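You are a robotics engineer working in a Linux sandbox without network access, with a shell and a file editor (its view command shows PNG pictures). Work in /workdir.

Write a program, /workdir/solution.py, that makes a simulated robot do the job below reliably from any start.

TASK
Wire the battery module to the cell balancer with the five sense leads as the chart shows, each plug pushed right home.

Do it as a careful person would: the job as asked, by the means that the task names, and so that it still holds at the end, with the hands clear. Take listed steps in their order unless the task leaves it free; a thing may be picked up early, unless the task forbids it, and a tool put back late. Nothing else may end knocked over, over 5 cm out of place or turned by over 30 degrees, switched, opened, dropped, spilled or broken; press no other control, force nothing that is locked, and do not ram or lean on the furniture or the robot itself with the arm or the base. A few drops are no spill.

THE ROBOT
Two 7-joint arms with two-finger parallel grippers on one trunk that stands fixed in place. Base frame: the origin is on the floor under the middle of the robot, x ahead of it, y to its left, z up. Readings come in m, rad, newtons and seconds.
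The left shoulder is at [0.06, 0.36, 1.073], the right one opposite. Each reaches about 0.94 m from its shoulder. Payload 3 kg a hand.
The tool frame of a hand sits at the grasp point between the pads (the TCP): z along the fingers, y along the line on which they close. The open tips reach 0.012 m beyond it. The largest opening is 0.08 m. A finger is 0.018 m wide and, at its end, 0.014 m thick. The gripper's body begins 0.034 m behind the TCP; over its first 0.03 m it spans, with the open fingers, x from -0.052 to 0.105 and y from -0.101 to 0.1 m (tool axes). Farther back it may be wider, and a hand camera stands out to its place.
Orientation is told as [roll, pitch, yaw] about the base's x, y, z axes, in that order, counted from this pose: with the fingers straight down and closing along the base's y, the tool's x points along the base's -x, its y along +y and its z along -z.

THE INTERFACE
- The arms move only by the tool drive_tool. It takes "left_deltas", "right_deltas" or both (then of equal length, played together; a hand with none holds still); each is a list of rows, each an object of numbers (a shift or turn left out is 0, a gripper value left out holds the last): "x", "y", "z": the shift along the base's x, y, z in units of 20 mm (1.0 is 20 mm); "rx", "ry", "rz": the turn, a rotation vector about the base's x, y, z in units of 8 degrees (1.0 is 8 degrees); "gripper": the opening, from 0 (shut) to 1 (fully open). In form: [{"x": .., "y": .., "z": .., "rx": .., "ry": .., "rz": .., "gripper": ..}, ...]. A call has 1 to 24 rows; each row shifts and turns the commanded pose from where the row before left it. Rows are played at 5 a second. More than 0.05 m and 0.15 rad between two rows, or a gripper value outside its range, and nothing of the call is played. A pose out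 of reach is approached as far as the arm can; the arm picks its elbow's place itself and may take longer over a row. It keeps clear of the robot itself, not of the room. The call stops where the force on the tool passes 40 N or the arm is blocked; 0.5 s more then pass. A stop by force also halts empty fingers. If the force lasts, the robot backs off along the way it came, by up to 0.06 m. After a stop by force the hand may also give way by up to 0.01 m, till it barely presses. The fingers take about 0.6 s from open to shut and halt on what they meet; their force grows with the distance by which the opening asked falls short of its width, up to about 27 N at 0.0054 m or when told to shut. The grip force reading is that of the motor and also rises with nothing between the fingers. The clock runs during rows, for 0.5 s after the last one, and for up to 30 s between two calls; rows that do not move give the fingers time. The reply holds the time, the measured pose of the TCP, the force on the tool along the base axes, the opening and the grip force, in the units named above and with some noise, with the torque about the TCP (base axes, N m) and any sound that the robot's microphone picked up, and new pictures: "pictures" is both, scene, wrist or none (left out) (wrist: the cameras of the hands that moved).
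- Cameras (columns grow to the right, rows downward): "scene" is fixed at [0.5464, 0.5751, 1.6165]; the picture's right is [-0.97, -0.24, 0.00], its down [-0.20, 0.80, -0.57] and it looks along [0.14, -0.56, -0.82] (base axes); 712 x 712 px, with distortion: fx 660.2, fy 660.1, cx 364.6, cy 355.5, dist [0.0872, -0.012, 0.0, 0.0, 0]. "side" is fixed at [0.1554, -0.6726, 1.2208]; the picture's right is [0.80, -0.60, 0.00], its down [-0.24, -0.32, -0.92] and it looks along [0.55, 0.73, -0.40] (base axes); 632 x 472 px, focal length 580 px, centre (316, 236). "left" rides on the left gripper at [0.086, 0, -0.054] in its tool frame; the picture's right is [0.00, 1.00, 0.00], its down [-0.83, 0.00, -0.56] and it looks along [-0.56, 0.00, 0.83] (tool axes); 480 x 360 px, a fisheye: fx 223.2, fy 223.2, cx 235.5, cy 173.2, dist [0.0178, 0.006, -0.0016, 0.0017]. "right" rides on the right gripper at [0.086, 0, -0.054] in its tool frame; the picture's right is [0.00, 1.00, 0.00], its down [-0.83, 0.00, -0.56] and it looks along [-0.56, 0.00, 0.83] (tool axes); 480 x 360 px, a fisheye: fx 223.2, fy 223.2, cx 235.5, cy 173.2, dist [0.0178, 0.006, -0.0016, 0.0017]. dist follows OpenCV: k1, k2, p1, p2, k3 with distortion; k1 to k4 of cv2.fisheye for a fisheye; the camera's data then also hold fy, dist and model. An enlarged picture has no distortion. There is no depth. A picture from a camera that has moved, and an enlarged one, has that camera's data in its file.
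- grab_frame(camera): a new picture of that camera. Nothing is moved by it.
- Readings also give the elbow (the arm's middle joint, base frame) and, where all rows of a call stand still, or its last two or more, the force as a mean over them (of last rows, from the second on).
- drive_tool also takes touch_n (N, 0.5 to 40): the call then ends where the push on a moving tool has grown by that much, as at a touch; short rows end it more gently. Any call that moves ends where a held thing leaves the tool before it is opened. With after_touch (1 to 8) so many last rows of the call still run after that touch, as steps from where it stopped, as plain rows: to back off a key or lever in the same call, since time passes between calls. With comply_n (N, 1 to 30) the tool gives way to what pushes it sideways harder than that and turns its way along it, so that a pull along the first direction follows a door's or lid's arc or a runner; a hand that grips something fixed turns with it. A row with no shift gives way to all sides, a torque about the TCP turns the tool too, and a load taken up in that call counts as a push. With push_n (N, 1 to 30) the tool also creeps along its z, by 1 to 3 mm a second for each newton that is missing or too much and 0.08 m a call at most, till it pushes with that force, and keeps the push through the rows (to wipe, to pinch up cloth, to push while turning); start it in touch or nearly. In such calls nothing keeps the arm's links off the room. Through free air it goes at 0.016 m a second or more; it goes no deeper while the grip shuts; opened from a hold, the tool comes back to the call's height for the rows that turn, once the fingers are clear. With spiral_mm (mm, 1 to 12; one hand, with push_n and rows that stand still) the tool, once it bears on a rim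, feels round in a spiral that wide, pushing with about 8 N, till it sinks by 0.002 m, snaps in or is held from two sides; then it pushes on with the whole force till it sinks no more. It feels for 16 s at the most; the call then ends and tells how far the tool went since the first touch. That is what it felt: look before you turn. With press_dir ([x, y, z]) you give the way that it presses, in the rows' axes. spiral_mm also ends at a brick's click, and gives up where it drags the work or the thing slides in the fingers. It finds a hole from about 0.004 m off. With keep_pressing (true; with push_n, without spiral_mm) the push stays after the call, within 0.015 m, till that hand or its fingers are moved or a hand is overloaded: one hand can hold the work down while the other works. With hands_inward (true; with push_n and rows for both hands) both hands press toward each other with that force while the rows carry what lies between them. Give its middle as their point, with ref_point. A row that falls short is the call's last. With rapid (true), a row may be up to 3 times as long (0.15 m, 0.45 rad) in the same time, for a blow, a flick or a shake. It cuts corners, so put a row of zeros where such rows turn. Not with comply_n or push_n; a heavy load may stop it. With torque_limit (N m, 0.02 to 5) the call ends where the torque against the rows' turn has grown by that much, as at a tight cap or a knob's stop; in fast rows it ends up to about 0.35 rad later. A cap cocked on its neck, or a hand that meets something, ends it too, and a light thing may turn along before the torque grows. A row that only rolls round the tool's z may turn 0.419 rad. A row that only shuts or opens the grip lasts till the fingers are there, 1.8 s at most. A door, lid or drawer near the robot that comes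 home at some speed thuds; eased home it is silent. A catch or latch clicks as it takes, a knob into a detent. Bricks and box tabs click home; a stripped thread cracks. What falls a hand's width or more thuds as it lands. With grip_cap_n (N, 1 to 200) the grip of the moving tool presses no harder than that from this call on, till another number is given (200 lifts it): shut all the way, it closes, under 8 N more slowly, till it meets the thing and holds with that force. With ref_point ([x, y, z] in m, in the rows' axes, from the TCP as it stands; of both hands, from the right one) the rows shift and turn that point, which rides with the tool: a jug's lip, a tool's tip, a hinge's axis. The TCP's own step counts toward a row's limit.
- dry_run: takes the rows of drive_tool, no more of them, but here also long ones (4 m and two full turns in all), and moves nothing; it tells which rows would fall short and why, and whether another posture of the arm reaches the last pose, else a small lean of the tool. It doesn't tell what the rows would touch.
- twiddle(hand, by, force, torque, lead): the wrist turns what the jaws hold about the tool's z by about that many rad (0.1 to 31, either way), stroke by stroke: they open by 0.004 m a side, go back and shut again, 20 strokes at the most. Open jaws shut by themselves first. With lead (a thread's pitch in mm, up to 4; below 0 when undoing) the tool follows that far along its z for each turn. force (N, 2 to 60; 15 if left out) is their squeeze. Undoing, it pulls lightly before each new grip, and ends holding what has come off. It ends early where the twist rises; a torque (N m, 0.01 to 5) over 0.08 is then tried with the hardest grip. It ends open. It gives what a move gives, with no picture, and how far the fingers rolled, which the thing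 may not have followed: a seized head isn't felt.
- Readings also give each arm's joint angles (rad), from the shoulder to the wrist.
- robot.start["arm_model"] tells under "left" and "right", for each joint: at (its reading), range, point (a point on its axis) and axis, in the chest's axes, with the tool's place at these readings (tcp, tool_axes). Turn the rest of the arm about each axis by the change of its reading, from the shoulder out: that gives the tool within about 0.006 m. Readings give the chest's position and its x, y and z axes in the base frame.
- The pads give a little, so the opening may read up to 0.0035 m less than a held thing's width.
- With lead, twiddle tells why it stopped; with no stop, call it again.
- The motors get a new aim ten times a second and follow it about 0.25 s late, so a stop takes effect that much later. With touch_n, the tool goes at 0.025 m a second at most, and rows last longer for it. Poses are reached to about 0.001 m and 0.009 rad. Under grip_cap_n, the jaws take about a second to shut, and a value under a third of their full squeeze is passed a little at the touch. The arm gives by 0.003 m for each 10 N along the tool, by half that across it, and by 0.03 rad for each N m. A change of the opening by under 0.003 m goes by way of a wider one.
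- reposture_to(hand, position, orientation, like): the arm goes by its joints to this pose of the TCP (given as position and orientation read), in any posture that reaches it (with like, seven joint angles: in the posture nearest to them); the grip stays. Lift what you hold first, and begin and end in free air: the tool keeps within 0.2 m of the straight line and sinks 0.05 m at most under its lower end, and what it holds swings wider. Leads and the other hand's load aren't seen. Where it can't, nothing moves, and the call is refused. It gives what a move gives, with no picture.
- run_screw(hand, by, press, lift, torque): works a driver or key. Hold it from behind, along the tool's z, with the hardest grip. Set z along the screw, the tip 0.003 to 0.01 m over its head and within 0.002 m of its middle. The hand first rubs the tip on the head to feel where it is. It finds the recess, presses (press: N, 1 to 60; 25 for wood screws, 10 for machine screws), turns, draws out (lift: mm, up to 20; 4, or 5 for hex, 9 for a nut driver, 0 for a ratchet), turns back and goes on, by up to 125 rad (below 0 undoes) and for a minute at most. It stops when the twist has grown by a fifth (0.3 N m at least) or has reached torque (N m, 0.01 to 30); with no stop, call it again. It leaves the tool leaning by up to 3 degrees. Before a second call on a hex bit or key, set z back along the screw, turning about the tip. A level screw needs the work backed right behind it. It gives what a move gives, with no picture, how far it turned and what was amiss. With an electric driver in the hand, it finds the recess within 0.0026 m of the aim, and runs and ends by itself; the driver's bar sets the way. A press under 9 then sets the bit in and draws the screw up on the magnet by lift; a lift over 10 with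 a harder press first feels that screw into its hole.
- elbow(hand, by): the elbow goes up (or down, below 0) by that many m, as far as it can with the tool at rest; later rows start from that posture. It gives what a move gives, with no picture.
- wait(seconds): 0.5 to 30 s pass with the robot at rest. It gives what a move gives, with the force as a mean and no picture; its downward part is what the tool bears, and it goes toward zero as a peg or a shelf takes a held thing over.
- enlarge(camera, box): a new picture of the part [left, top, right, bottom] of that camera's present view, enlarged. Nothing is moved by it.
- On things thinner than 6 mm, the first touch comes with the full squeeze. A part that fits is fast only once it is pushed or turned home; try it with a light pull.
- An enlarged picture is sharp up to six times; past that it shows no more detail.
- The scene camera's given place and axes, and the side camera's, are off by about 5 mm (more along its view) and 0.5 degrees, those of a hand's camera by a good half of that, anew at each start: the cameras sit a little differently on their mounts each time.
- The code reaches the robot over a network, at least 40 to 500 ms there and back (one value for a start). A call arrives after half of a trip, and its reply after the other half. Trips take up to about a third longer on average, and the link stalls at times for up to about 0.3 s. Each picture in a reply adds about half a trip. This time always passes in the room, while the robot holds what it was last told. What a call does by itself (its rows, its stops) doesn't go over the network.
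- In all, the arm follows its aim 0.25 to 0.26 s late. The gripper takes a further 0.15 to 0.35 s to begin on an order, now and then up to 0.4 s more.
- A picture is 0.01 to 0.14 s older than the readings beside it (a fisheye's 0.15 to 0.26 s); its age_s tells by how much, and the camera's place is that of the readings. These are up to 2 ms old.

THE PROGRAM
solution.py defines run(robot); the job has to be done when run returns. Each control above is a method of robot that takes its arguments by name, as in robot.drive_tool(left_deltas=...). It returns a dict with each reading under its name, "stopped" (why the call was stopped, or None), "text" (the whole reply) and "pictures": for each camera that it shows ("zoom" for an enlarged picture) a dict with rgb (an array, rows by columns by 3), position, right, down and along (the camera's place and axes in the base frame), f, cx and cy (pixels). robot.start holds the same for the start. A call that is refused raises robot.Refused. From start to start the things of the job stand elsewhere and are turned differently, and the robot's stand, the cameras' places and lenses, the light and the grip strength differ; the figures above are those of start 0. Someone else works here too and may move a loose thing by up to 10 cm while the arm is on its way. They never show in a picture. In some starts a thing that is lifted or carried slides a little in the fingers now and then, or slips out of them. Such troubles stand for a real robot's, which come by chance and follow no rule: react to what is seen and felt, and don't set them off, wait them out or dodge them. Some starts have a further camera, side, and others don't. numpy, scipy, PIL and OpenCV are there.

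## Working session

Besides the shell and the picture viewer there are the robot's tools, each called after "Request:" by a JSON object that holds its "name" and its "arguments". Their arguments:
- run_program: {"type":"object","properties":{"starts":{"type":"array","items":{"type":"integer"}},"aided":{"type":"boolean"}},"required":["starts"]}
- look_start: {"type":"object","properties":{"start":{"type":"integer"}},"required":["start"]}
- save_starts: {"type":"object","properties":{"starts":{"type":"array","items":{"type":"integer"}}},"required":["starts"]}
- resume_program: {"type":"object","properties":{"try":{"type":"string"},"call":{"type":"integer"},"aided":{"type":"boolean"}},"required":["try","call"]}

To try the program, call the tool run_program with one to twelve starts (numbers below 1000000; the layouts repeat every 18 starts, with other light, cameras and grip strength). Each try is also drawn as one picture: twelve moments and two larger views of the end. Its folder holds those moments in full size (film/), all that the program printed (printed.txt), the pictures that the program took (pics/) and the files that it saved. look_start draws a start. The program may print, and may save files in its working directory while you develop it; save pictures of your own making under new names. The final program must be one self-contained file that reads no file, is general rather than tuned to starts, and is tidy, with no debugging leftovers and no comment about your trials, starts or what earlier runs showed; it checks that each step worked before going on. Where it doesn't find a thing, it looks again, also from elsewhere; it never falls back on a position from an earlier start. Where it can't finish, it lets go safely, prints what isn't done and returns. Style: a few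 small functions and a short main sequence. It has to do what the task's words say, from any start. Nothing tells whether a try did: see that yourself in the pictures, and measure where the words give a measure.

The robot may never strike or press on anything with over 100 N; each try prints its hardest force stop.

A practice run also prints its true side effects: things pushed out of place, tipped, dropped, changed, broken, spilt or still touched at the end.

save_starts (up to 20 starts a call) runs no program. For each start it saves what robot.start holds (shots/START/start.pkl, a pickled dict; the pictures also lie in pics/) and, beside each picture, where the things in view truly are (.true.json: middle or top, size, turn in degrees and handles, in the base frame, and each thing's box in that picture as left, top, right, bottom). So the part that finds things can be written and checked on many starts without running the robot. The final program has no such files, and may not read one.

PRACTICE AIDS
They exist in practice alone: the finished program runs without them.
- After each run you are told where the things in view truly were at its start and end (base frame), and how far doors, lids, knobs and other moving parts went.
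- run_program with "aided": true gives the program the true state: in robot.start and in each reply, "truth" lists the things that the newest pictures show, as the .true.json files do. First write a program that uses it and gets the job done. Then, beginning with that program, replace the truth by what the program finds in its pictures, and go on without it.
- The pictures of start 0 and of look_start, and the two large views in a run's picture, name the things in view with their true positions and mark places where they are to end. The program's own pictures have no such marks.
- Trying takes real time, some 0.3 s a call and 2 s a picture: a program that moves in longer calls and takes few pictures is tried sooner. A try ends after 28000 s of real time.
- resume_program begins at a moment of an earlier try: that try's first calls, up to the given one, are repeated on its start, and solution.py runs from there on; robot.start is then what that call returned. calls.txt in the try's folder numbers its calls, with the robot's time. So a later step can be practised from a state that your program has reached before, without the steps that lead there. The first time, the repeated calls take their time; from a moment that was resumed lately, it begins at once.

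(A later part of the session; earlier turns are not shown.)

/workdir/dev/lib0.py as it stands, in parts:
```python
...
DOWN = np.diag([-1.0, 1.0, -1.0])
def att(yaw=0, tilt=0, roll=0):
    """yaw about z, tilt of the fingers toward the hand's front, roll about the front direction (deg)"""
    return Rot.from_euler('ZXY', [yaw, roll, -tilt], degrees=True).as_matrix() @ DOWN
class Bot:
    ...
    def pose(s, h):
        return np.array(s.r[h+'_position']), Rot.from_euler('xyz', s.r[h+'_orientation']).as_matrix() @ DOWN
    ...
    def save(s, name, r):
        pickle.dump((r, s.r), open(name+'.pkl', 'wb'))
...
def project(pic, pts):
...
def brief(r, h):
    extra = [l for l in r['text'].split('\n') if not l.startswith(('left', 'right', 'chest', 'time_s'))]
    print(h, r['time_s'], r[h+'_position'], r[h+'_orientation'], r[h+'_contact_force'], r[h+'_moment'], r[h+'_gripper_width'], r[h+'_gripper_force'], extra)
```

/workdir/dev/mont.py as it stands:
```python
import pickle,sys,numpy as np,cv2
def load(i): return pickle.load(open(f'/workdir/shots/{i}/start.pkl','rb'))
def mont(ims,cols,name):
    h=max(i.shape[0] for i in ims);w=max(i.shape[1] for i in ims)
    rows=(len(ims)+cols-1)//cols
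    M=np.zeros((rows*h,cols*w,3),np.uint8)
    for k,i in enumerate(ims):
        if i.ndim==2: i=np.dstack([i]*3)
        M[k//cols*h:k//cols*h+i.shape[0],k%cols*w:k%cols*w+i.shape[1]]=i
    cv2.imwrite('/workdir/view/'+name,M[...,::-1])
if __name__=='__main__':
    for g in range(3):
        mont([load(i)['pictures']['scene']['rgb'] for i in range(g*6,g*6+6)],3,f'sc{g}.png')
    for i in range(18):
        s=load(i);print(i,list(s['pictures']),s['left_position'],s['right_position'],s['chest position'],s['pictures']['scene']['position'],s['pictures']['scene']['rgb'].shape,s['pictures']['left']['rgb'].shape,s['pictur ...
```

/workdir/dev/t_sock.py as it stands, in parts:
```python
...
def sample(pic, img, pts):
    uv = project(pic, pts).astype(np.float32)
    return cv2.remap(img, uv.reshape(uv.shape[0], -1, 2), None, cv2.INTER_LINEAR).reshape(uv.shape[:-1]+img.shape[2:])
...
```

View /workdir/view/a.png

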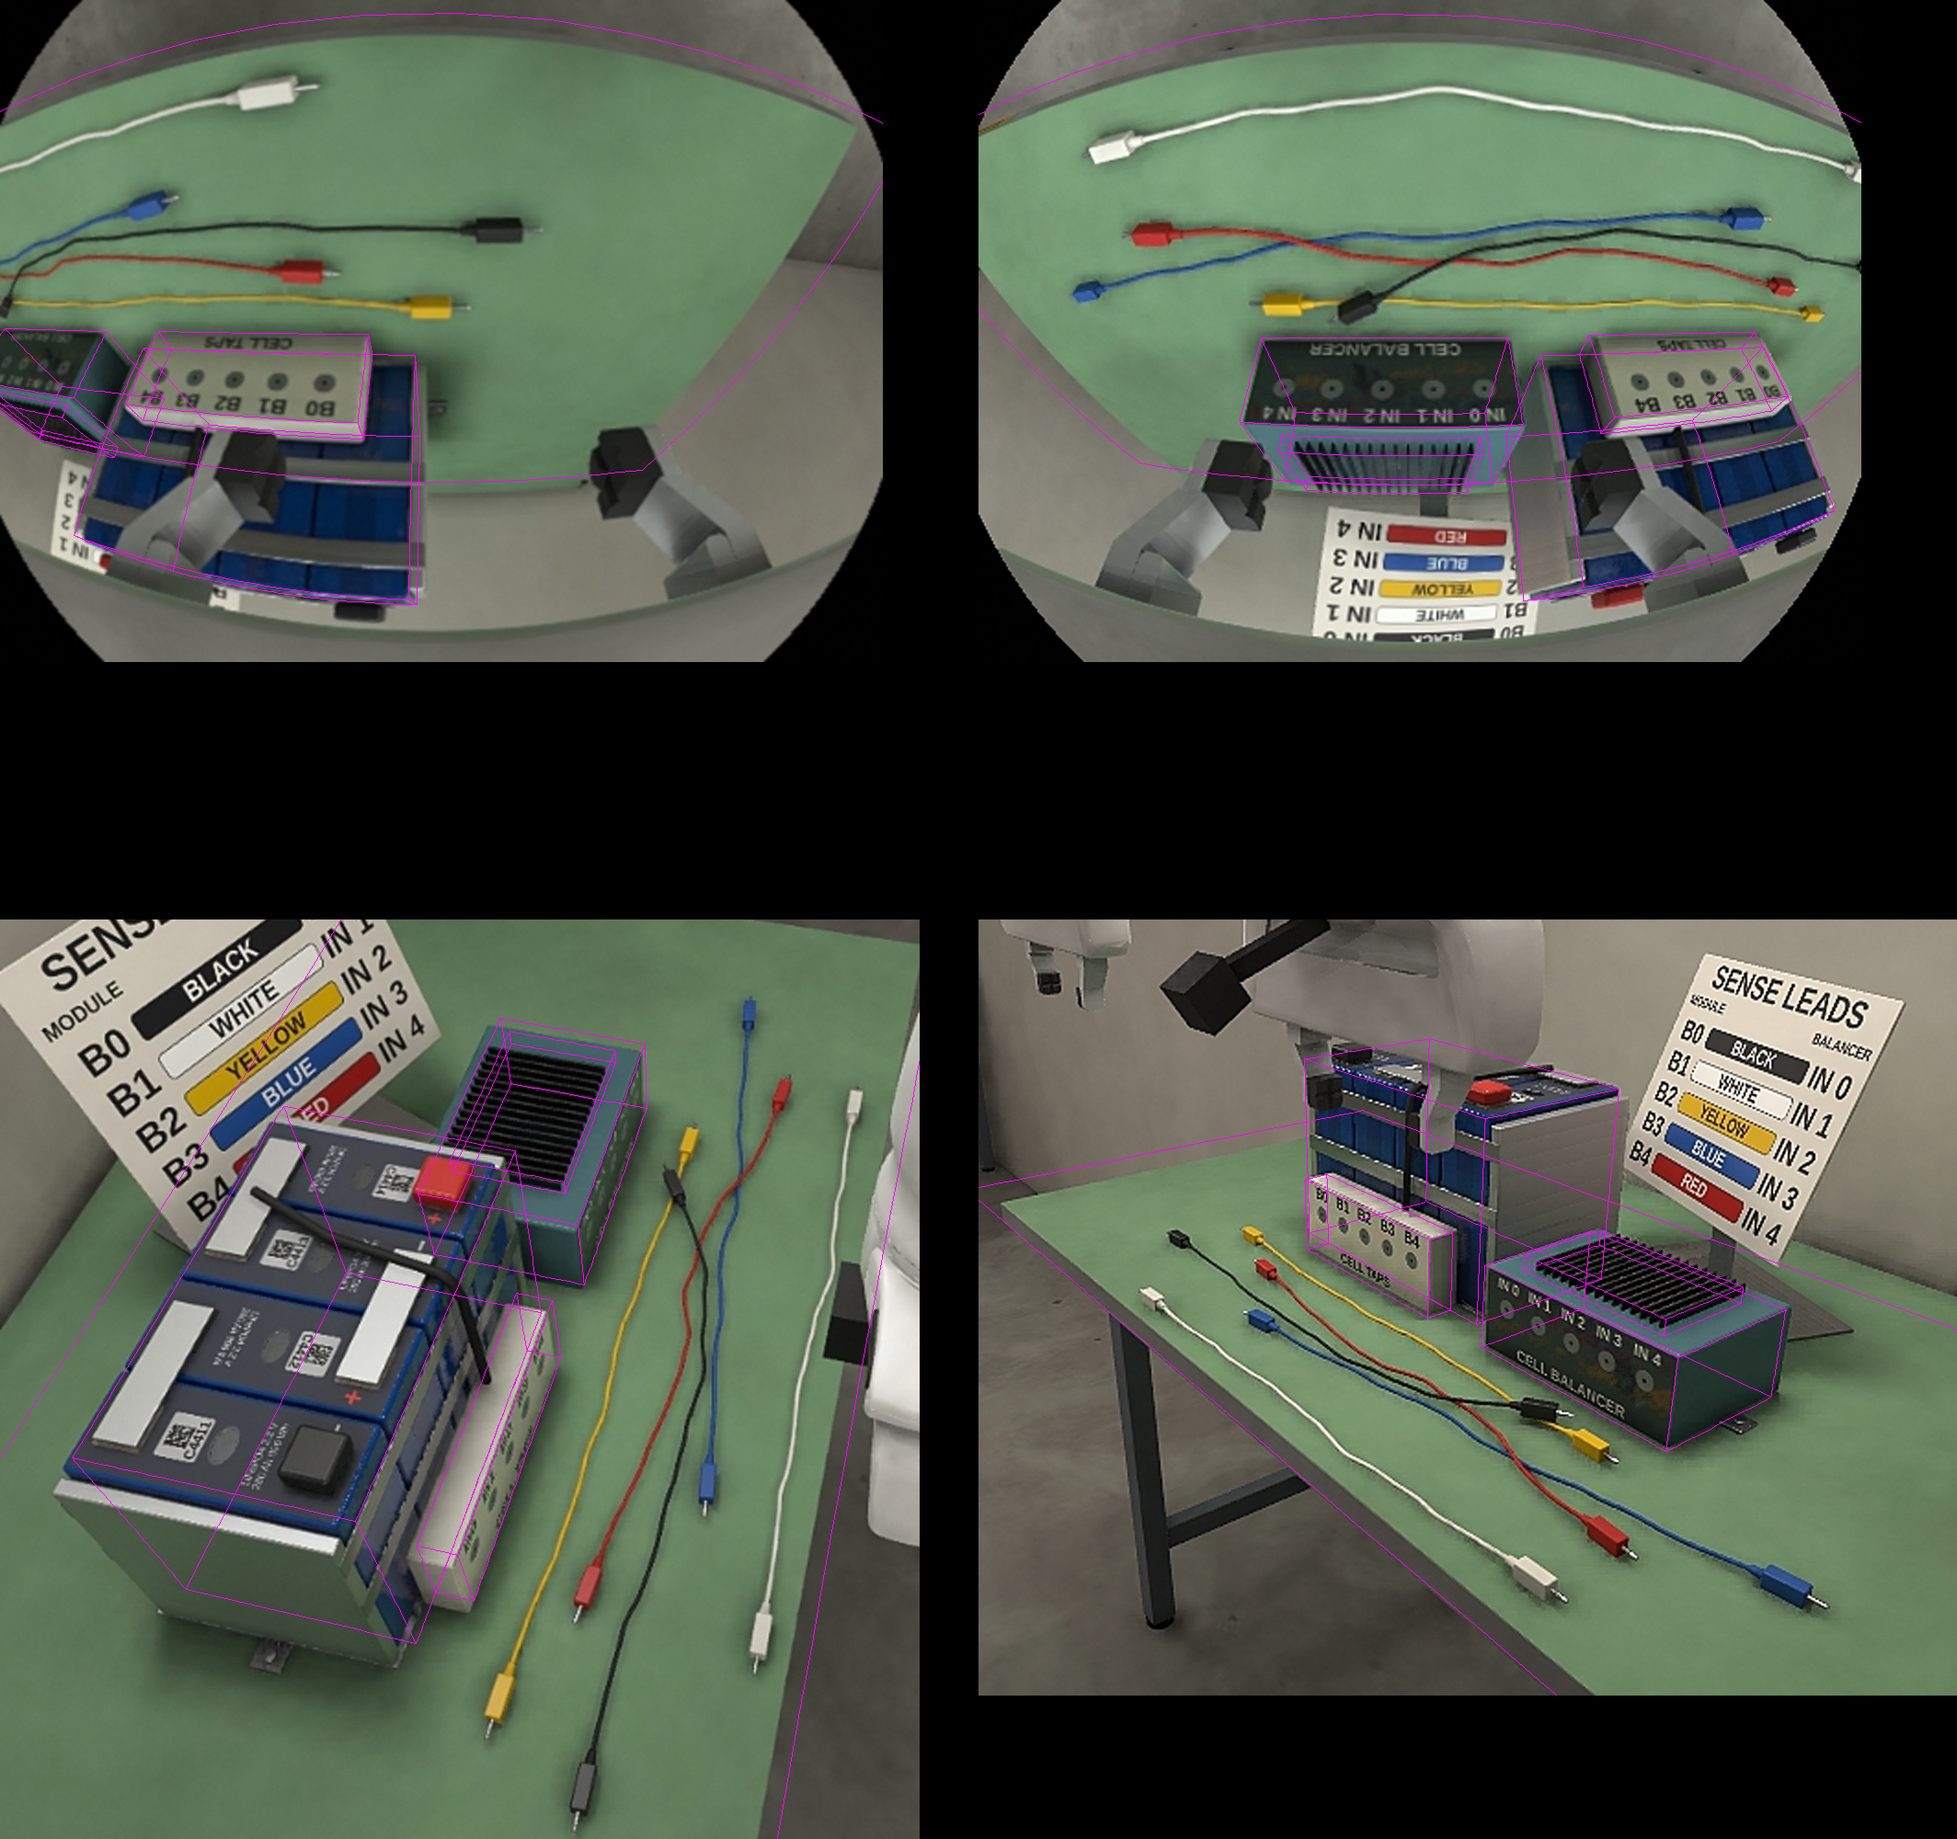

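```bash
cd /workdir; cat >> dev/lib0.py <<'E'
def angles(R):
    yaw, roll, t = Rot.from_matrix(R @ DOWN).as_euler('ZXY', degrees=True)
    return yaw, -t
def path(b, plans, grip=None, step=0.045, turn=0.14, **kw):
    rows = {}
    for h, ways in plans.items():
        p, R = b.pose(h); cur = np.r_[p, angles(R)]; out = []
        for w in ways:
            w = np.array(w, float); d = w - cur
            n = int(max(1, np.ceil(max(np.linalg.norm(d[:3])/step, np.radians(np.linalg.norm(d[3:]))/turn))))
            for k in range(1, n+1):
                q = cur + d*k/n; Q = att(*q[3:])
                v = np.r_[(q[:3]-p)/0.02, Rot.from_matrix(Q @ R.T).as_rotvec(degrees=True)/8]
                row = dict(zip(['x','y','z','rx','ry','rz'], map(float, v)))
                if grip is not None: row['gripper'] = grip
                out.append(row); p, R = q[:3], Q
            cur = w
        rows[h] = out
    n = max(map(len, rows.values()))
    for i in range(0, n, 24):
        b.r = b.robot.drive_tool(**{h+'_deltas': (v + [{}]*(n-len(v)))[i:i+24] for h, v in rows.items()}, **kw)
        if b.r['stopped']: print('STOPPED', b.r['stopped']); break
    for h in plans:
        e = np.array(plans[h][-1][:3]) - b.pose(h)[0]
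        print(h, b.r['time_s'], 'to', np.round(plans[h][-1], 3).tolist(), 'err', np.round(e*1e3, 1).tolist(), 'q', np.round(b.r[h+'_joint angles'], 1).tolist())
    return b.r
def snap(b, name, cam='scene', box=None):
    r = b.robot.grab_frame(camera=cam) if box is None else b.robot.enlarge(camera=cam, box=box)
    b.save(name, r); return r
E
cat > dev/e6.py <<'E'
def pick(b, h, x, y, yaw, tilt=18, z=0.7555):
    path(b, {h: [[x, y, 0.86, yaw, tilt], [x, y, 0.78, yaw, tilt]]}, grip=0.28)
    path(b, {h: [[x, y, z, yaw, tilt]]}, step=0.01)
    b.r = b.robot.drive_tool(**{h+'_deltas': [{'gripper': 0}]}); brief(b.r, h)
def drop(b, h, x, y, yaw, tilt=18):
    path(b, {h: [[x, y, 0.80, yaw, tilt], [x, y, 0.76, yaw, tilt]]})
    b.r = b.robot.drive_tool(**{h+'_deltas': [{'gripper': 0.28}]})
    path(b, {h: [[x, y, 0.86, yaw, tilt]]})
def run(robot):
    b = Bot(robot)
    box = [200, 150, 600, 680]
    path(b, {'left': [[0.30, 0.62, 1.0, 0, 0]]})
    pick(b, 'right', 0.647, -0.283, -95)
    path(b, {'right': [[0.647, -0.28, 0.85, -95, 18], [0.58, -0.15, 1.03, -95, 18]]})
    snap(b, 's1')
    path(b, {'right': [[0.47, 0.0, 1.1, -95, 18]]})
    snap(b, 's2')
    path(b, {'right': [[0.40, -0.04, 1.1, -95, 18]]})
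    snap(b, 's3')
    path(b, {'right': [[0.55, -0.18, 0.95, -95, 18]]})
    snap(b, 's4')
    drop(b, 'right', 0.62, -0.30, -90)
    snap(b, 's5')
    path(b, {'right': [[0.5, -0.4, 1.0, 0, 0]]})
    pick(b, 'left', 0.731, 0.345, -91, tilt=20)
    snap(b, 's6')
    path(b, {'left': [[0.725, 0.345, 0.85, -91, 20], [0.6, 0.2, 1.05, -91, 20]]})
    snap(b, 's7')
    path(b, {'left': [[0.45, 0.05, 1.1, -91, 20]]})
    snap(b, 's8')
    path(b, {'left': [[0.42, 0.08, 1.1, -91, 20], [0.55, 0.2, 0.95, -91, 20]]})
    drop(b, 'left', 0.6, 0.33, -91, 20)
    path(b, {'left': [[0.30, 0.62, 1.0, 0, 0]]})
    snap(b, 's9')
E
cat dev/lib0.py dev/e6.py > solution.py
```

```text
(no output)
```

Request:
{"name": "run_program", "arguments": {"starts": [0]}}

```text
start 0: the program ran to its end; ended at 46 s after 31 calls; force stops 0; side effects: none; picture: runs/007_start0/film.png
truly, at the start (base frame, m): black sense lead middle [0.662, 0.113, 0.743]; black plug middle [0.657, 0.384, 0.747], turned -178.0 degrees; black plug middle [0.722, -0.145, 0.752], turned -148.0 degrees; white sense lead middle [0.569, -0.017, 0.742]; white plug middle [0.562, 0.255, 0.747], turned -179.0 degrees; white plug middle [0.575, -0.289, 0.747], turned -179.0 degrees; yellow sense lead middle [0.726, 0.069, 0.742]; yellow plug middle [0.731, 0.341, 0.747], turned 179.0 degrees; yellow plug middle [0.72, -0.203, 0.747], turned 179.0 degrees; blue sense lead middle [0.663, -0.123, 0.742]; blue plug middle [0.625, 0.146, 0.747], turned -172.0 degrees; blue plug middle [0.701, -0.392, 0.747], turned -172.0 degrees; red sense lead middle [0.674, -0.02, 0.743]; red plug middle [0.693, 0.249, 0.747], turned 175.0 degrees; red plug middle [0.646, -0.288, 0.747], turned 175.0 degrees
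truly, at the end (base frame, m): black sense lead middle [0.624, 0.115, 0.746]; black plug middle [0.657, 0.382, 0.747], turned 176.0 degrees; black plug middle [0.656, -0.119, 0.751], turned -120.0 degrees; white sense lead middle [0.569, -0.017, 0.742]; white plug middle [0.562, 0.255, 0.747], turned -179.0 degrees; white plug middle [0.575, -0.289, 0.747], turned -179.0 degrees; yellow sense lead middle [0.575, 0.068, 0.744]; yellow plug middle [0.6, 0.323, 0.747], turned 176.0 degrees; yellow plug middle [0.681, -0.153, 0.747], turned -130.0 degrees; blue sense lead middle [0.663, -0.123, 0.742]; blue plug middle [0.625, 0.146, 0.747], turned -173.0 degrees; blue plug middle [0.701, -0.392, 0.747], turned -172.0 degrees; red sense lead middle [0.615, -0.039, 0.742]; red plug middle [0.658, 0.218, 0.747], turned 142.0 degrees; red plug middle [0.62, -0.31, 0.747], turned -178.0 degrees
left 3.4 to [0.3, 0.62, 1.0, 0.0, 0.0] err [2.6, 0.7, -1.9] q [-0.3, -0.6, -0.5, 2.8, -0.3, 0.9, -0.6]
right 7.0 to [0.647, -0.283, 0.78, -95.0, 18.0] err [-1.2, 1.3, 1.8] q [0.5, 0.7, -0.3, 2.0, -0.2, 0.6, 2.0]
right 8.2 to [0.647, -0.283, 0.756, -95.0, 18.0] err [0.0, -0.6, -0.3] q [0.6, 0.7, -0.4, 1.9, -0.1, 0.6, 2.0]
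right 9.4 [0.647, -0.2824, 0.7558] [0.0, -0.312, -1.656] [-0.2, 0.1, -0.1] [0.01, 0.02, 0.01] 0.0112 26.7 []
right 11.8 to [0.58, -0.15, 1.03, -95.0, 18.0] err [1.7, -1.8, -1.7] q [1.4, 0.3, -1.0, 2.0, -0.0, 1.2, 2.1]
right 13.7 to [0.47, 0.0, 1.1, -95.0, 18.0] err [6.0, 1.9, 0.9] q [2.1, 0.6, -1.5, 1.8, 0.4, 1.5, 2.1]
right 14.9 to [0.4, -0.04, 1.1, -95.0, 18.0] err [-3.5, -4.4, -1.0] q [2.4, 0.8, -1.8, 2.0, 0.5, 1.5, 1.9]
right 16.9 to [0.55, -0.18, 0.95, -95.0, 18.0] err [-1.9, 2.8, 0.1] q [1.7, 0.9, -1.4, 2.1, 0.6, 1.1, 1.6]
right 18.9 to [0.62, -0.3, 0.76, -90.0, 18.0] err [-0.2, 3.9, -0.6] q [1.2, 1.1, -1.0, 2.0, 0.9, 0.7, 1.3]
right 21.6 to [0.62, -0.3, 0.86, -90.0, 18.0] err [0.2, -2.2, 1.9] q [1.3, 0.9, -1.2, 2.1, 0.8, 0.9, 1.3]
right 24.8 to [0.5, -0.4, 1.0, 0.0, 0.0] err [-0.5, -2.5, 1.2] q [2.0, 0.4, -2.1, 2.5, 0.4, 0.9, -0.4]
left 29.0 to [0.731, 0.345, 0.78, -91.0, 20.0] err [-3.9, -2.3, 1.9] q [0.1, 0.8, -0.2, 1.6, 0.7, 0.8, -2.1]
left 30.2 to [0.731, 0.345, 0.756, -91.0, 20.0] err [1.6, 0.0, -0.7] q [0.1, 0.9, -0.2, 1.6, 0.7, 0.8, -2.1]
left 31.4 [0.7296, 0.345, 0.7564] [-0.005, -0.349, -1.59] [0.1, -0.7, 0.0] [0.02, 0.0, 0.04] 0.0112 26.6 []
left 34.2 to [0.6, 0.2, 1.05, -91.0, 20.0] err [1.9, 0.7, 2.3] q [0.4, 0.0, -0.2, 2.1, 0.4, 1.0, -1.6]
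left 36.0 to [0.45, 0.05, 1.1, -91.0, 20.0] err [-3.2, 1.5, -1.2] q [0.6, -0.3, -0.0, 2.3, 0.4, 0.9, -1.2]
left 38.4 to [0.55, 0.2, 0.95, -91.0, 20.0] err [2.3, -3.7, -3.1] q [0.5, 0.0, -0.2, 2.4, 0.6, 0.7, -1.8]
left 40.4 to [0.6, 0.33, 0.76, -91.0, 20.0] err [0.5, 4.4, 0.2] q [0.3, 0.6, -0.2, 2.1, 0.9, 0.6, -2.3]
left 42.8 to [0.6, 0.33, 0.86, -91.0, 20.0] err [-0.4, -3.4, 2.4] q [0.3, 0.4, -0.3, 2.2, 0.7, 0.7, -2.2]
left 46.0 to [0.3, 0.62, 1.0, 0.0, 0.0] err [0.9, -2.5, -2.0] q [-0.4, -0.6, -0.4, 2.8, -0.3, 0.9, -0.6]
```

```bash
cd /workdir/runs/007_start0; cat printed.txt | head -12; python3 - <<'E'
import sys,pickle; sys.path.insert(0,'/workdir/dev')
from mont import mont
mont([pickle.load(open(f's{i}.pkl','rb'))[0]['pictures']['scene']['rgb'][100:,200:620] for i in range(1,10)],5,'a.png')
E
```

```text
left 3.4 to [0.3, 0.62, 1.0, 0.0, 0.0] err [2.6, 0.7, -1.9] q [-0.3, -0.6, -0.5, 2.8, -0.3, 0.9, -0.6]
right 7.0 to [0.647, -0.283, 0.78, -95.0, 18.0] err [-1.2, 1.3, 1.8] q [0.5, 0.7, -0.3, 2.0, -0.2, 0.6, 2.0]
right 8.2 to [0.647, -0.283, 0.756, -95.0, 18.0] err [0.0, -0.6, -0.3] q [0.6, 0.7, -0.4, 1.9, -0.1, 0.6, 2.0]
right 9.4 [0.647, -0.2824, 0.7558] [0.0, -0.312, -1.656] [-0.2, 0.1, -0.1] [0.01, 0.02, 0.01] 0.0112 26.7 []
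right 11.8 to [0.58, -0.15, 1.03, -95.0, 18.0] err [1.7, -1.8, -1.7] q [1.4, 0.3, -1.0, 2.0, -0.0, 1.2, 2.1]
right 13.7 to [0.47, 0.0, 1.1, -95.0, 18.0] err [6.0, 1.9, 0.9] q [2.1, 0.6, -1.5, 1.8, 0.4, 1.5, 2.1]
right 14.9 to [0.4, -0.04, 1.1, -95.0, 18.0] err [-3.5, -4.4, -1.0] q [2.4, 0.8, -1.8, 2.0, 0.5, 1.5, 1.9]
right 16.9 to [0.55, -0.18, 0.95, -95.0, 18.0] err [-1.9, 2.8, 0.1] q [1.7, 0.9, -1.4, 2.1, 0.6, 1.1, 1.6]
right 18.9 to [0.62, -0.3, 0.76, -90.0, 18.0] err [-0.2, 3.9, -0.6] q [1.2, 1.1, -1.0, 2.0, 0.9, 0.7, 1.3]
right 21.6 to [0.62, -0.3, 0.86, -90.0, 18.0] err [0.2, -2.2, 1.9] q [1.3, 0.9, -1.2, 2.1, 0.8, 0.9, 1.3]
right 24.8 to [0.5, -0.4, 1.0, 0.0, 0.0] err [-0.5, -2.5, 1.2] q [2.0, 0.4, -2.1, 2.5, 0.4, 0.9, -0.4]
left 29.0 to [0.731, 0.345, 0.78, -91.0, 20.0] err [-3.9, -2.3, 1.9] q [0.1, 0.8, -0.2, 1.6, 0.7, 0.8, -2.1]
```

View /workdir/view/a.png

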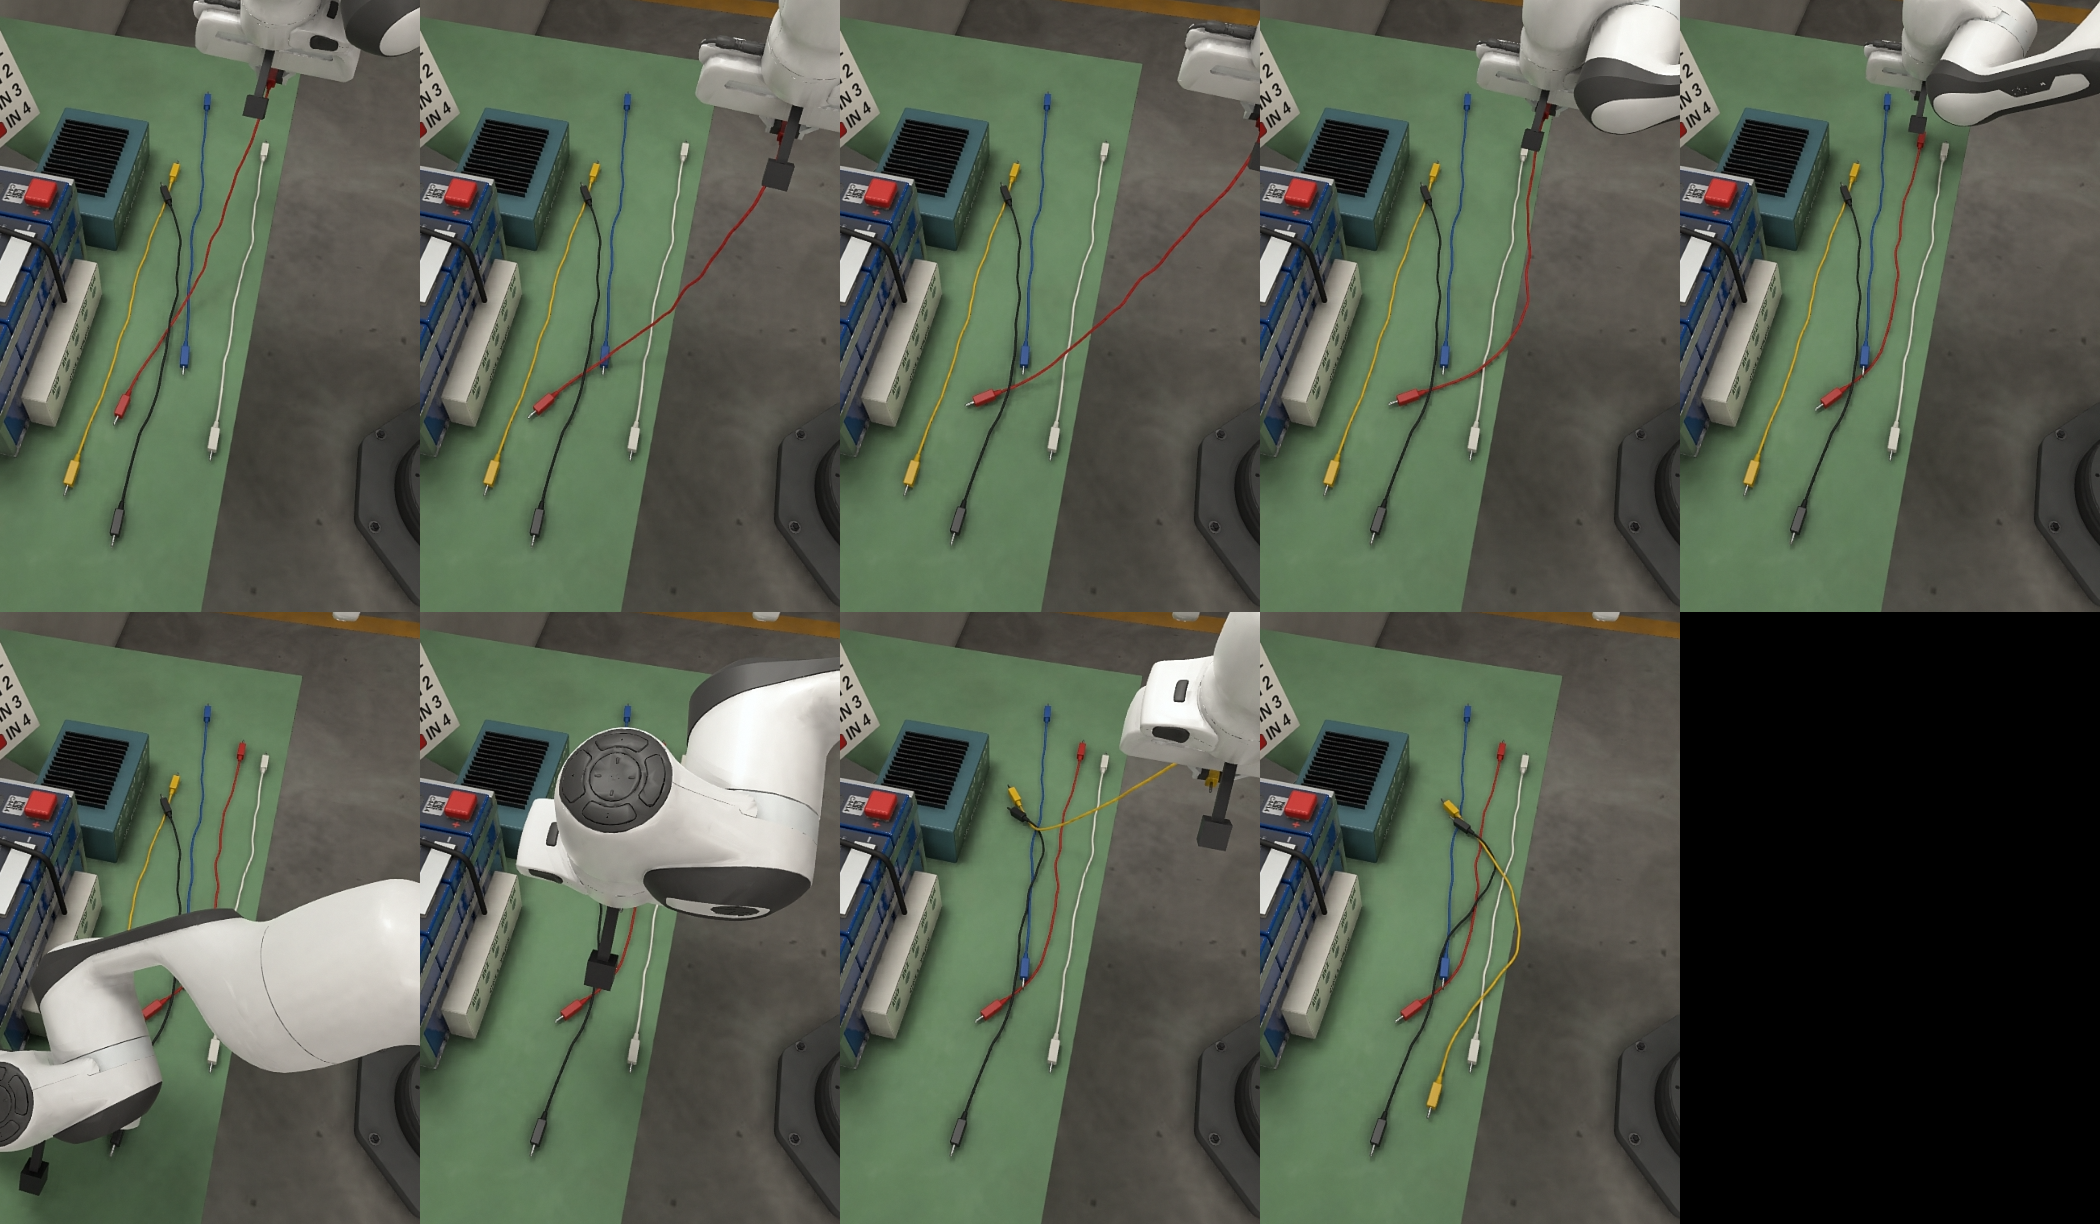

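```bash
cd /workdir; cat > dev/t_col.py <<'E'
import sys; sys.path.insert(0,'/workdir/dev')
from t_sock import *
from mont import load,mont
def truth(n):
    T={}
    for f in glob.glob(f'/workdir/shots/{n%18}/pics/*.true.json'):
        for t in json.load(open(f))['things']:
            if 'plug' in t['name']: T[(t['name'].split()[0],tuple(t['centre']))]=t
    return T
if __name__=='__main__':
  out={}
  for d in sorted(glob.glob('/workdir/runs/006_start*')):
    n=int(d.split('start')[1]); T=truth(n)
    P=pickle.load(open(d+'/v1.pkl','rb'))[0]['pictures']
    for h,pic in P.items():
        g=np.stack(np.meshgrid(np.arange(.55,.72,.005),np.arange(-.2,.2,.005)+pic['position'][1],[.74],indexing='ij'),-1)[:,:,0]
        tab=np.median(sample(pic,pic['rgb'],g).reshape(-1,3),0)
        s=f'{n} {h[0]} {tab} '
        for (c,p),t in T.items():
            if abs(p[1]-pic['position'][1])<0.22:
                u,v=np.round(project(pic,np.array(p))).astype(int)
                col=np.median(pic['rgb'][v-2:v+3,u-2:u+3].reshape(-1,3),0)
                out.setdefault(c,[]).append(col/tab)
        print(s)
  for c,v in out.items(): print(c,np.min(v,0),np.median(v,0),np.max(v,0)); v=np.log(np.array(v)+0.05); print('    r/g',np.sort(v[:,0]-v[:,1])[[0,-1]],'b/g',np.sort(v[:,2]-v[:,1])[[0,-1]])
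E
python3 dev/t_col.py
```

```text
18 r [118. 155. 119.] 
18 l [104. 137. 102.] 
19 r [131. 148. 111.] 
19 l [131. 166. 134.] 
20 r [130. 171. 133.] 
20 l [134. 170. 130.] 
21 r [131. 168. 130.] 
21 l [114. 146. 113.] 
22 r [151. 182. 136.] 
22 l [150. 188. 144.] 
23 r [125. 156. 121.] 
23 l [114. 141. 107.] 
24 r [ 98. 129.  98.] 
24 l [111. 138. 104.] 
25 r [106. 131. 101.] 
25 l [105. 131. 100.] 
26 r [147. 171. 135.] 
26 l [163. 195. 155.] 
black [0.202 0.186 0.199] [0.429 0.341 0.426] [0.618 0.506 0.662]
    r/g [0.042 0.229] b/g [0.046 0.263]
white [1.172 0.94  1.059] [1.947 1.519 1.908] [2.132 1.664 2.069]
    r/g [0.162 0.258] b/g [0.114 0.243]
yellow [1.053 0.67  0.074] [1.527 1.    0.308] [1.952 1.24  0.496]
    r/g [0.329 0.522] b/g [-1.786 -0.855]
red [0.947 0.182 0.178] [1.443 0.345 0.402] [1.663 0.444 0.526]
    r/g [1.172 1.478] b/g [-0.027  0.197]
blue [0.238 0.385 0.846] [0.548 0.667 1.438] [0.82  0.838 1.604]
    r/g [-0.41   0.035] b/g [0.607 0.79 ]
```

```bash
cd /workdir; mkdir -p src; cat > src/a_base.py <<'E'
"""Wire the battery module to the cell balancer with the five sense leads.

A hand's place is written [x, y, z, yaw, tilt], angles in degrees. At yaw 0 the hand faces along +x
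with its camera behind it; tilt swings the fingers from straight down toward the way it faces.
"""
from dataclasses import dataclass, field

import cv2
import numpy as np
from scipy import ndimage, optimize
from scipy.spatial.transform import Rotation

COLOURS = ('black', 'white', 'yellow', 'blue', 'red')
HANDS = ('left', 'right')
SIDE = {'left': 1, 'right': -1}
OTHER = {'left': 'right', 'right': 'left'}
LABEL = {'left': 'B', 'right': 'IN '}      # the left hand serves the module, the right one the balancer
UP = np.array([0.0, 0.0, 1.0])
DOWN = np.diag([-1.0, 1.0, -1.0])
CUBE = np.array([[x, y, z] for x in (-.5, .5) for y in (-.5, .5) for z in (-.5, .5)])

# Sizes of the parts (m)
PITCH, RING, SOCKET_HEIGHT = 0.040, 0.009, 0.050
BODY = np.array([0.030, 0.012, 0.014])     # a plug's body: length, width, height
PIN, SLEEVE = 0.014, 0.011
MAT = np.array([0.78, 1.0, 0.77])          # the bench mat's colour in neutral light

# The grasp
TILT = 18.0
BEHIND = 0.005                             # the TCP takes the body this far behind its middle
TIP_GAP = 0.0045                           # fingertips stop above leads that lie on the bench
OPENING = 0.022


class Trouble(Exception):
    """A step that did not work."""


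def heading(yaw):
    return np.array([np.cos(np.radians(yaw)), np.sin(np.radians(yaw)), 0.0])


def frame(yaw, rise=0.0):
    """Axes (as columns) of a thing that points along yaw, its nose raised by rise."""
    return Rotation.from_euler('ZY', [yaw, -rise], degrees=True).as_matrix()


def wrap(angle):
    return (angle + 180) % 360 - 180


# ---------------------------------------------------------------- cameras

def project(pic, points):
    """Pixels at which points of the base frame appear."""
    x, y, z = np.moveaxis((points - pic['position']) @ pic['axes'], -1, 0)
    if pic.get('model') == 'fisheye':
        r = np.hypot(x, y) + 1e-12
        t = np.arctan2(r, z)
        scale = t * np.polyval([*pic['dist'][::-1], 1], t * t) / r
    else:
        scale = 1 / np.maximum(z, 1e-3)
    return np.stack([pic['cx'] + pic['f'] * x * scale, pic['cy'] + pic.get('fy', pic['f']) * y * scale], -1)


def sample(pic, image, points):
    """Values of an image at the pixels where the points appear (0 outside it)."""
    uv = project(pic, points).astype(np.float32)
    flat = cv2.remap(image, uv.reshape(len(uv), -1, 2), None, cv2.INTER_LINEAR)
    return flat.reshape(uv.shape[:-1] + image.shape[2:])


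def remounted(pic, error):
    """The picture's camera, put right by a mounting error (shift and turn in its own axes)."""
    return {**pic, 'position': pic['position'] + pic['axes'] @ error[:3],
            'axes': pic['axes'] @ Rotation.from_rotvec(error[3:]).as_matrix()}


def with_axes(pic):
    return {**pic, 'axes': np.column_stack([pic['right'], pic['down'], pic['along']])}


# ---------------------------------------------------------------- the robot

class Rig:
    """The robot, its newest readings and what is known of its hand cameras."""

    def __init__(self, robot):
        self.robot, self.now, self.heard = robot, robot.start, []
        self.error = {hand: np.zeros(6) for hand in HANDS}
        self.mount = {}
        for hand in HANDS:
            pic, (position, axes) = with_axes(robot.start['pictures'][hand]), self.pose(hand)
            self.mount[hand] = {**pic, 'position': (pic['position'] - position) @ axes, 'axes': axes.T @ pic['axes']}

    def pose(self, hand):
        turn = Rotation.from_euler('xyz', self.now[hand + '_orientation']).as_matrix()
        return np.array(self.now[hand + '_position']), turn @ DOWN

    def place(self, hand):
        position, axes = self.pose(hand)
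        yaw, _, pitch = Rotation.from_matrix(axes @ DOWN).as_euler('ZXY', degrees=True)
        return np.array([*position, yaw, -pitch])

    def width(self, hand):
        return self.now[hand + '_gripper_width']

    def drive(self, rows, **options):
        self.now = self.robot.drive_tool(**{hand + '_deltas': r for hand, r in rows.items()}, **options)
        self.heard += [line for line in self.now['text'].split('\n') if line.startswith('heard')]
        return self.now['stopped']

    def rows(self, hand, route, step):
        """Rows that take the hand from where it is through the places of the route."""
        (position, axes), start, rows = self.pose(hand), self.place(hand), []
        for goal in np.array(route, float):
            way = goal - start
            count = int(np.ceil(max(np.linalg.norm(way[:3]) / step, np.linalg.norm(way[3:]) / 8.2, 1)))
            for at in np.linspace(start, goal, count + 1)[1:]:
                new = frame(*at[3:]) @ DOWN
                turn = Rotation.from_matrix(new @ axes.T).as_rotvec(degrees=True)
                rows.append(dict(zip(('x', 'y', 'z', 'rx', 'ry', 'rz'),
                                     np.r_[(at[:3] - position) / 0.02, turn / 8].tolist())))
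                position, axes = at[:3], new
            start = goal
        return rows

    def move(self, routes, opening=None, step=0.045, rest=0, **options):
        """Play a route for each hand named, then rest for some rows. Returns why it stopped, or None."""
        rows = {hand: self.rows(hand, route, step) for hand, route in routes.items()}
        count = max(map(len, rows.values())) + rest
        for own in rows.values():
            own += [{} for _ in range(count - len(own))]
            if opening is not None:
                own[0]['gripper'] = opening / 0.08
        for first in range(0, count, 24):
            stopped = self.drive({hand: own[first:first + 24] for hand, own in rows.items()}, **options)
            if stopped:
                return stopped
        return None

    def go(self, hand, *route, **options):
        """Move one hand through free air and make sure that it got there."""
        stopped = self.move({hand: route}, **options)
        miss = self.place(hand) - route[-1]
        if stopped or np.linalg.norm(miss[:3]) > 0.015 or max(abs(wrap(miss[3:]))) > 4:
            raise Trouble(f'the {hand} hand did not reach its place ({stopped})')

    def grip(self, hand, opening):
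        self.drive({hand: [{'gripper': opening / 0.08}]})

    def look(self, hand, points=None, margin=0.0):
        """A picture by the hand's camera; with points, one enlarged round them by a margin (m)."""
        if points is None:
            pic = self.robot.grab_frame(camera=hand)['pictures'][hand]
        else:
            (position, axes), mount = self.pose(hand), self.mount[hand]
            camera = remounted({**mount, 'position': position + axes @ mount['position'],
                                'axes': axes @ mount['axes']}, self.error[hand])
            uv = project(camera, np.reshape(points, (-1, 3)))
            pad = margin * camera['f'] / np.linalg.norm(np.reshape(points, (-1, 3))[0] - camera['position'])
            size = np.array(mount['rgb'].shape[1::-1])
            low = np.clip(uv.min(0) - pad, 0, size - 40)
            high = np.clip(uv.max(0) + pad, low + 40, size)
            pic = self.robot.enlarge(camera=hand, box=[int(v) for v in (*low, *high)])['pictures']['zoom']
        return remounted(with_axes(pic), self.error[hand])


E
cat > src/b_sockets.py <<'E'
# ---------------------------------------------------------------- sockets and chart

@dataclass
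class Panel:
    """A row of five sockets; number 0 is the leftmost. Its yaw points into the panel."""
    centre: np.ndarray
    yaw: float

    def socket(self, number):
        return self.centre + (2 - number) * PITCH * heading(self.yaw + 90)

    @property
    def sockets(self):
        return np.array([self.socket(number) for number in range(5)])


def ring_image(pic, hand):
    """Brightness, signed so that the rings stand out: dark on the module, light on the balancer."""
    return -SIDE[hand] * np.log(pic['rgb'].astype(np.float32).mean(2) + 10)


def find_panel(pic, hand, height=0.79, step=0.002):
    """The rough place of a row of five rings ahead of the camera, or None."""
    xs = pic['position'][0] + np.arange(0.12, 0.48, step)
    ys = pic['position'][1] + np.arange(-0.35, 0.35, step)
    grid = np.stack(np.meshgrid(xs, ys, [height], indexing='ij'), -1)[:, :, 0]
    image = ring_image(pic, hand)
    spokes = [np.array([0, np.cos(a), np.sin(a)]) * RING for a in np.arange(8) * np.pi / 4]
    contrast = [sample(pic, image, grid + 0.6 * s) - sample(pic, image, grid + 1.5 * s) for s in spokes]
    contrast = np.sort(contrast, 0)[:4].mean(0)
    best = (0.2, None)
    for yaw in range(-16, 17, 2):
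        five = np.array([ndimage.shift(contrast, heading(yaw + 90)[:2] * k * PITCH / step, order=1)
                         for k in range(-2, 3)])
        score = (five.min(0) + five.mean(0)) / 2
        i, j = np.unravel_index(score.argmax(), score.shape)
        if score[i, j] > best[0]:
            best = (score[i, j], Panel(grid[i, j], yaw))
    return best[1]


def ring_pixels(pic, hand, panel, step=0.00012):
    """The pixels of the five rings' middles, each sought near where the panel puts it."""
    span, inner = np.arange(-170, 171) * step, np.arange(-92, 93) * step
    radius = np.hypot(*np.meshgrid(inner, inner)) - RING
    template = (-radius * np.exp(-(radius / 0.0008) ** 2 / 2)).astype(np.float32)
    across, image, found = heading(panel.yaw + 90), ring_image(pic, hand), []
    for socket in panel.sockets:
        grid = socket + span[:, None, None] * UP + span[None, :, None] * across
        match = cv2.matchTemplate(sample(pic, image, grid), template, cv2.TM_CCOEFF)
        found.append(grid[92:-92, 92:-92][np.unravel_index(match.argmax(), match.shape)])
    return project(pic, np.array(found))


def fit_panel(pics, hand, panel):
    """The panel and the camera's mounting error that explain all views, and what is left over (pixels)."""
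    def misses(v):
        sockets = Panel(v[:3], v[3]).sockets
        return np.ravel([project(remounted(pic, v[4:]), sockets) - uv for pic, uv in zip(pics, seen)])

    v = np.r_[panel.centre, panel.yaw, np.zeros(6)]
    for _ in range(2):
        seen = [ring_pixels(remounted(pic, v[4:]), hand, Panel(v[:3], v[3])) for pic in pics]
        v = optimize.least_squares(lambda v: np.r_[misses(v) / 0.4, v[4:7] / 0.004, v[7:] / 0.008], v,
                                   loss='soft_l1', x_scale=[1e-3] * 3 + [1] + [1e-3] * 6).x
    return Panel(v[:3], v[3]), v[4:], np.median(abs(misses(v)))


E
cat > dev/devwrap.py <<'E'

import pickle, time
class Spy:
    """Development only: logs every call and keeps the pictures."""
    def __init__(s, robot):
        s._r = robot; s.start = robot.start; s.Refused = robot.Refused; s.n = 0; s.tag = ''; s.last = robot.start
        s.log = open('log.txt', 'w')
    def note(s, *a):
        s.log.write(' '.join(str(x) for x in a) + '\n'); s.log.flush()
    def __getattr__(s, name):
        f = getattr(s._r, name)
        def call(**kw):
            r = f(**kw); s.n += 1
            if 'left_position' in r: s.last = r
            if r.get('pictures'):
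                pickle.dump((r, s.last), open(f'p{s.n:03d}.pkl', 'wb')); s.note(s.n, name, kw.get('camera'), kw.get('box'))
            elif 'left_position' in r:
                hs = [h for h in HANDS if h + '_deltas' in kw] or HANDS
                extra = [l for l in r['text'].split('\n') if not l.startswith(('left', 'right', 'chest', 'time_s'))]
                for h in hs:
                    o = np.degrees(r[h + '_orientation']).round(1)
                    s.note(s.n, r['time_s'], name[:5], h[0], len(kw.get(h + '_deltas', [])), r[h + '_position'], o.tolist(), 'F', r[h + '_contact_force'], 'w', r[h + '_gripper_width'], 'q', np.round(r[h + '_joint angles'], 1).tolist(), *extra)
            else: s.note(s.n, name, r['text'].replace('\n', ' | '))
            return r
        return call
np.set_printoptions(precision=4, suppress=True, linewidth=200)
E
cat > dev/e7.py <<'E'
def run(robot):
    robot = Spy(robot); rig = Rig(robot)
    rig.move({h: [[0.59, 0.12 + SIDE[h] * 0.2, 0.93, 0, 15]] for h in HANDS}, rest=1, opening=OPENING)
    panels = {h: find_panel(rig.look(h), h) for h in HANDS}
    robot.note(panels)
    pics = {h: [] for h in HANDS}
    for back, out, up, yaw, tilt in [(0.11, 0.07, 0.07, -35, 25), (0.11, -0.03, 0.06, 20, 20), (0.13, 0.0, 0.14, 0, 55)]:
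        rig.move({h: [[*(panels[h].centre + [-back, SIDE[h] * out, up]), SIDE[h] * yaw, tilt]] for h in HANDS}, rest=2)
        for h in HANDS: pics[h].append(rig.look(h, panels[h].sockets, 0.025))
    rig.look('right'); rig.look('right', [[1.04, panels['right'].centre[1], 0.93]], 0.3)
    for h in HANDS:
        panels[h], rig.error[h], left = fit_panel(pics[h], h, panels[h])
        print(h, panels[h], rig.error[h] * 1e3, left)
    pickle.dump((panels['left'].__dict__, panels['right'].__dict__, rig.error), open('cal.pkl', 'wb'))
    rig.move({h: [[0.59, panels[h].centre[1] + SIDE[h] * 0.1, 0.93, 0, 15]] for h in HANDS}, rest=1)
    for h in HANDS: rig.look(h)
E
cat src/a_base.py src/b_sockets.py dev/devwrap.py dev/e7.py > solution.py
```

```text
(no output)
```

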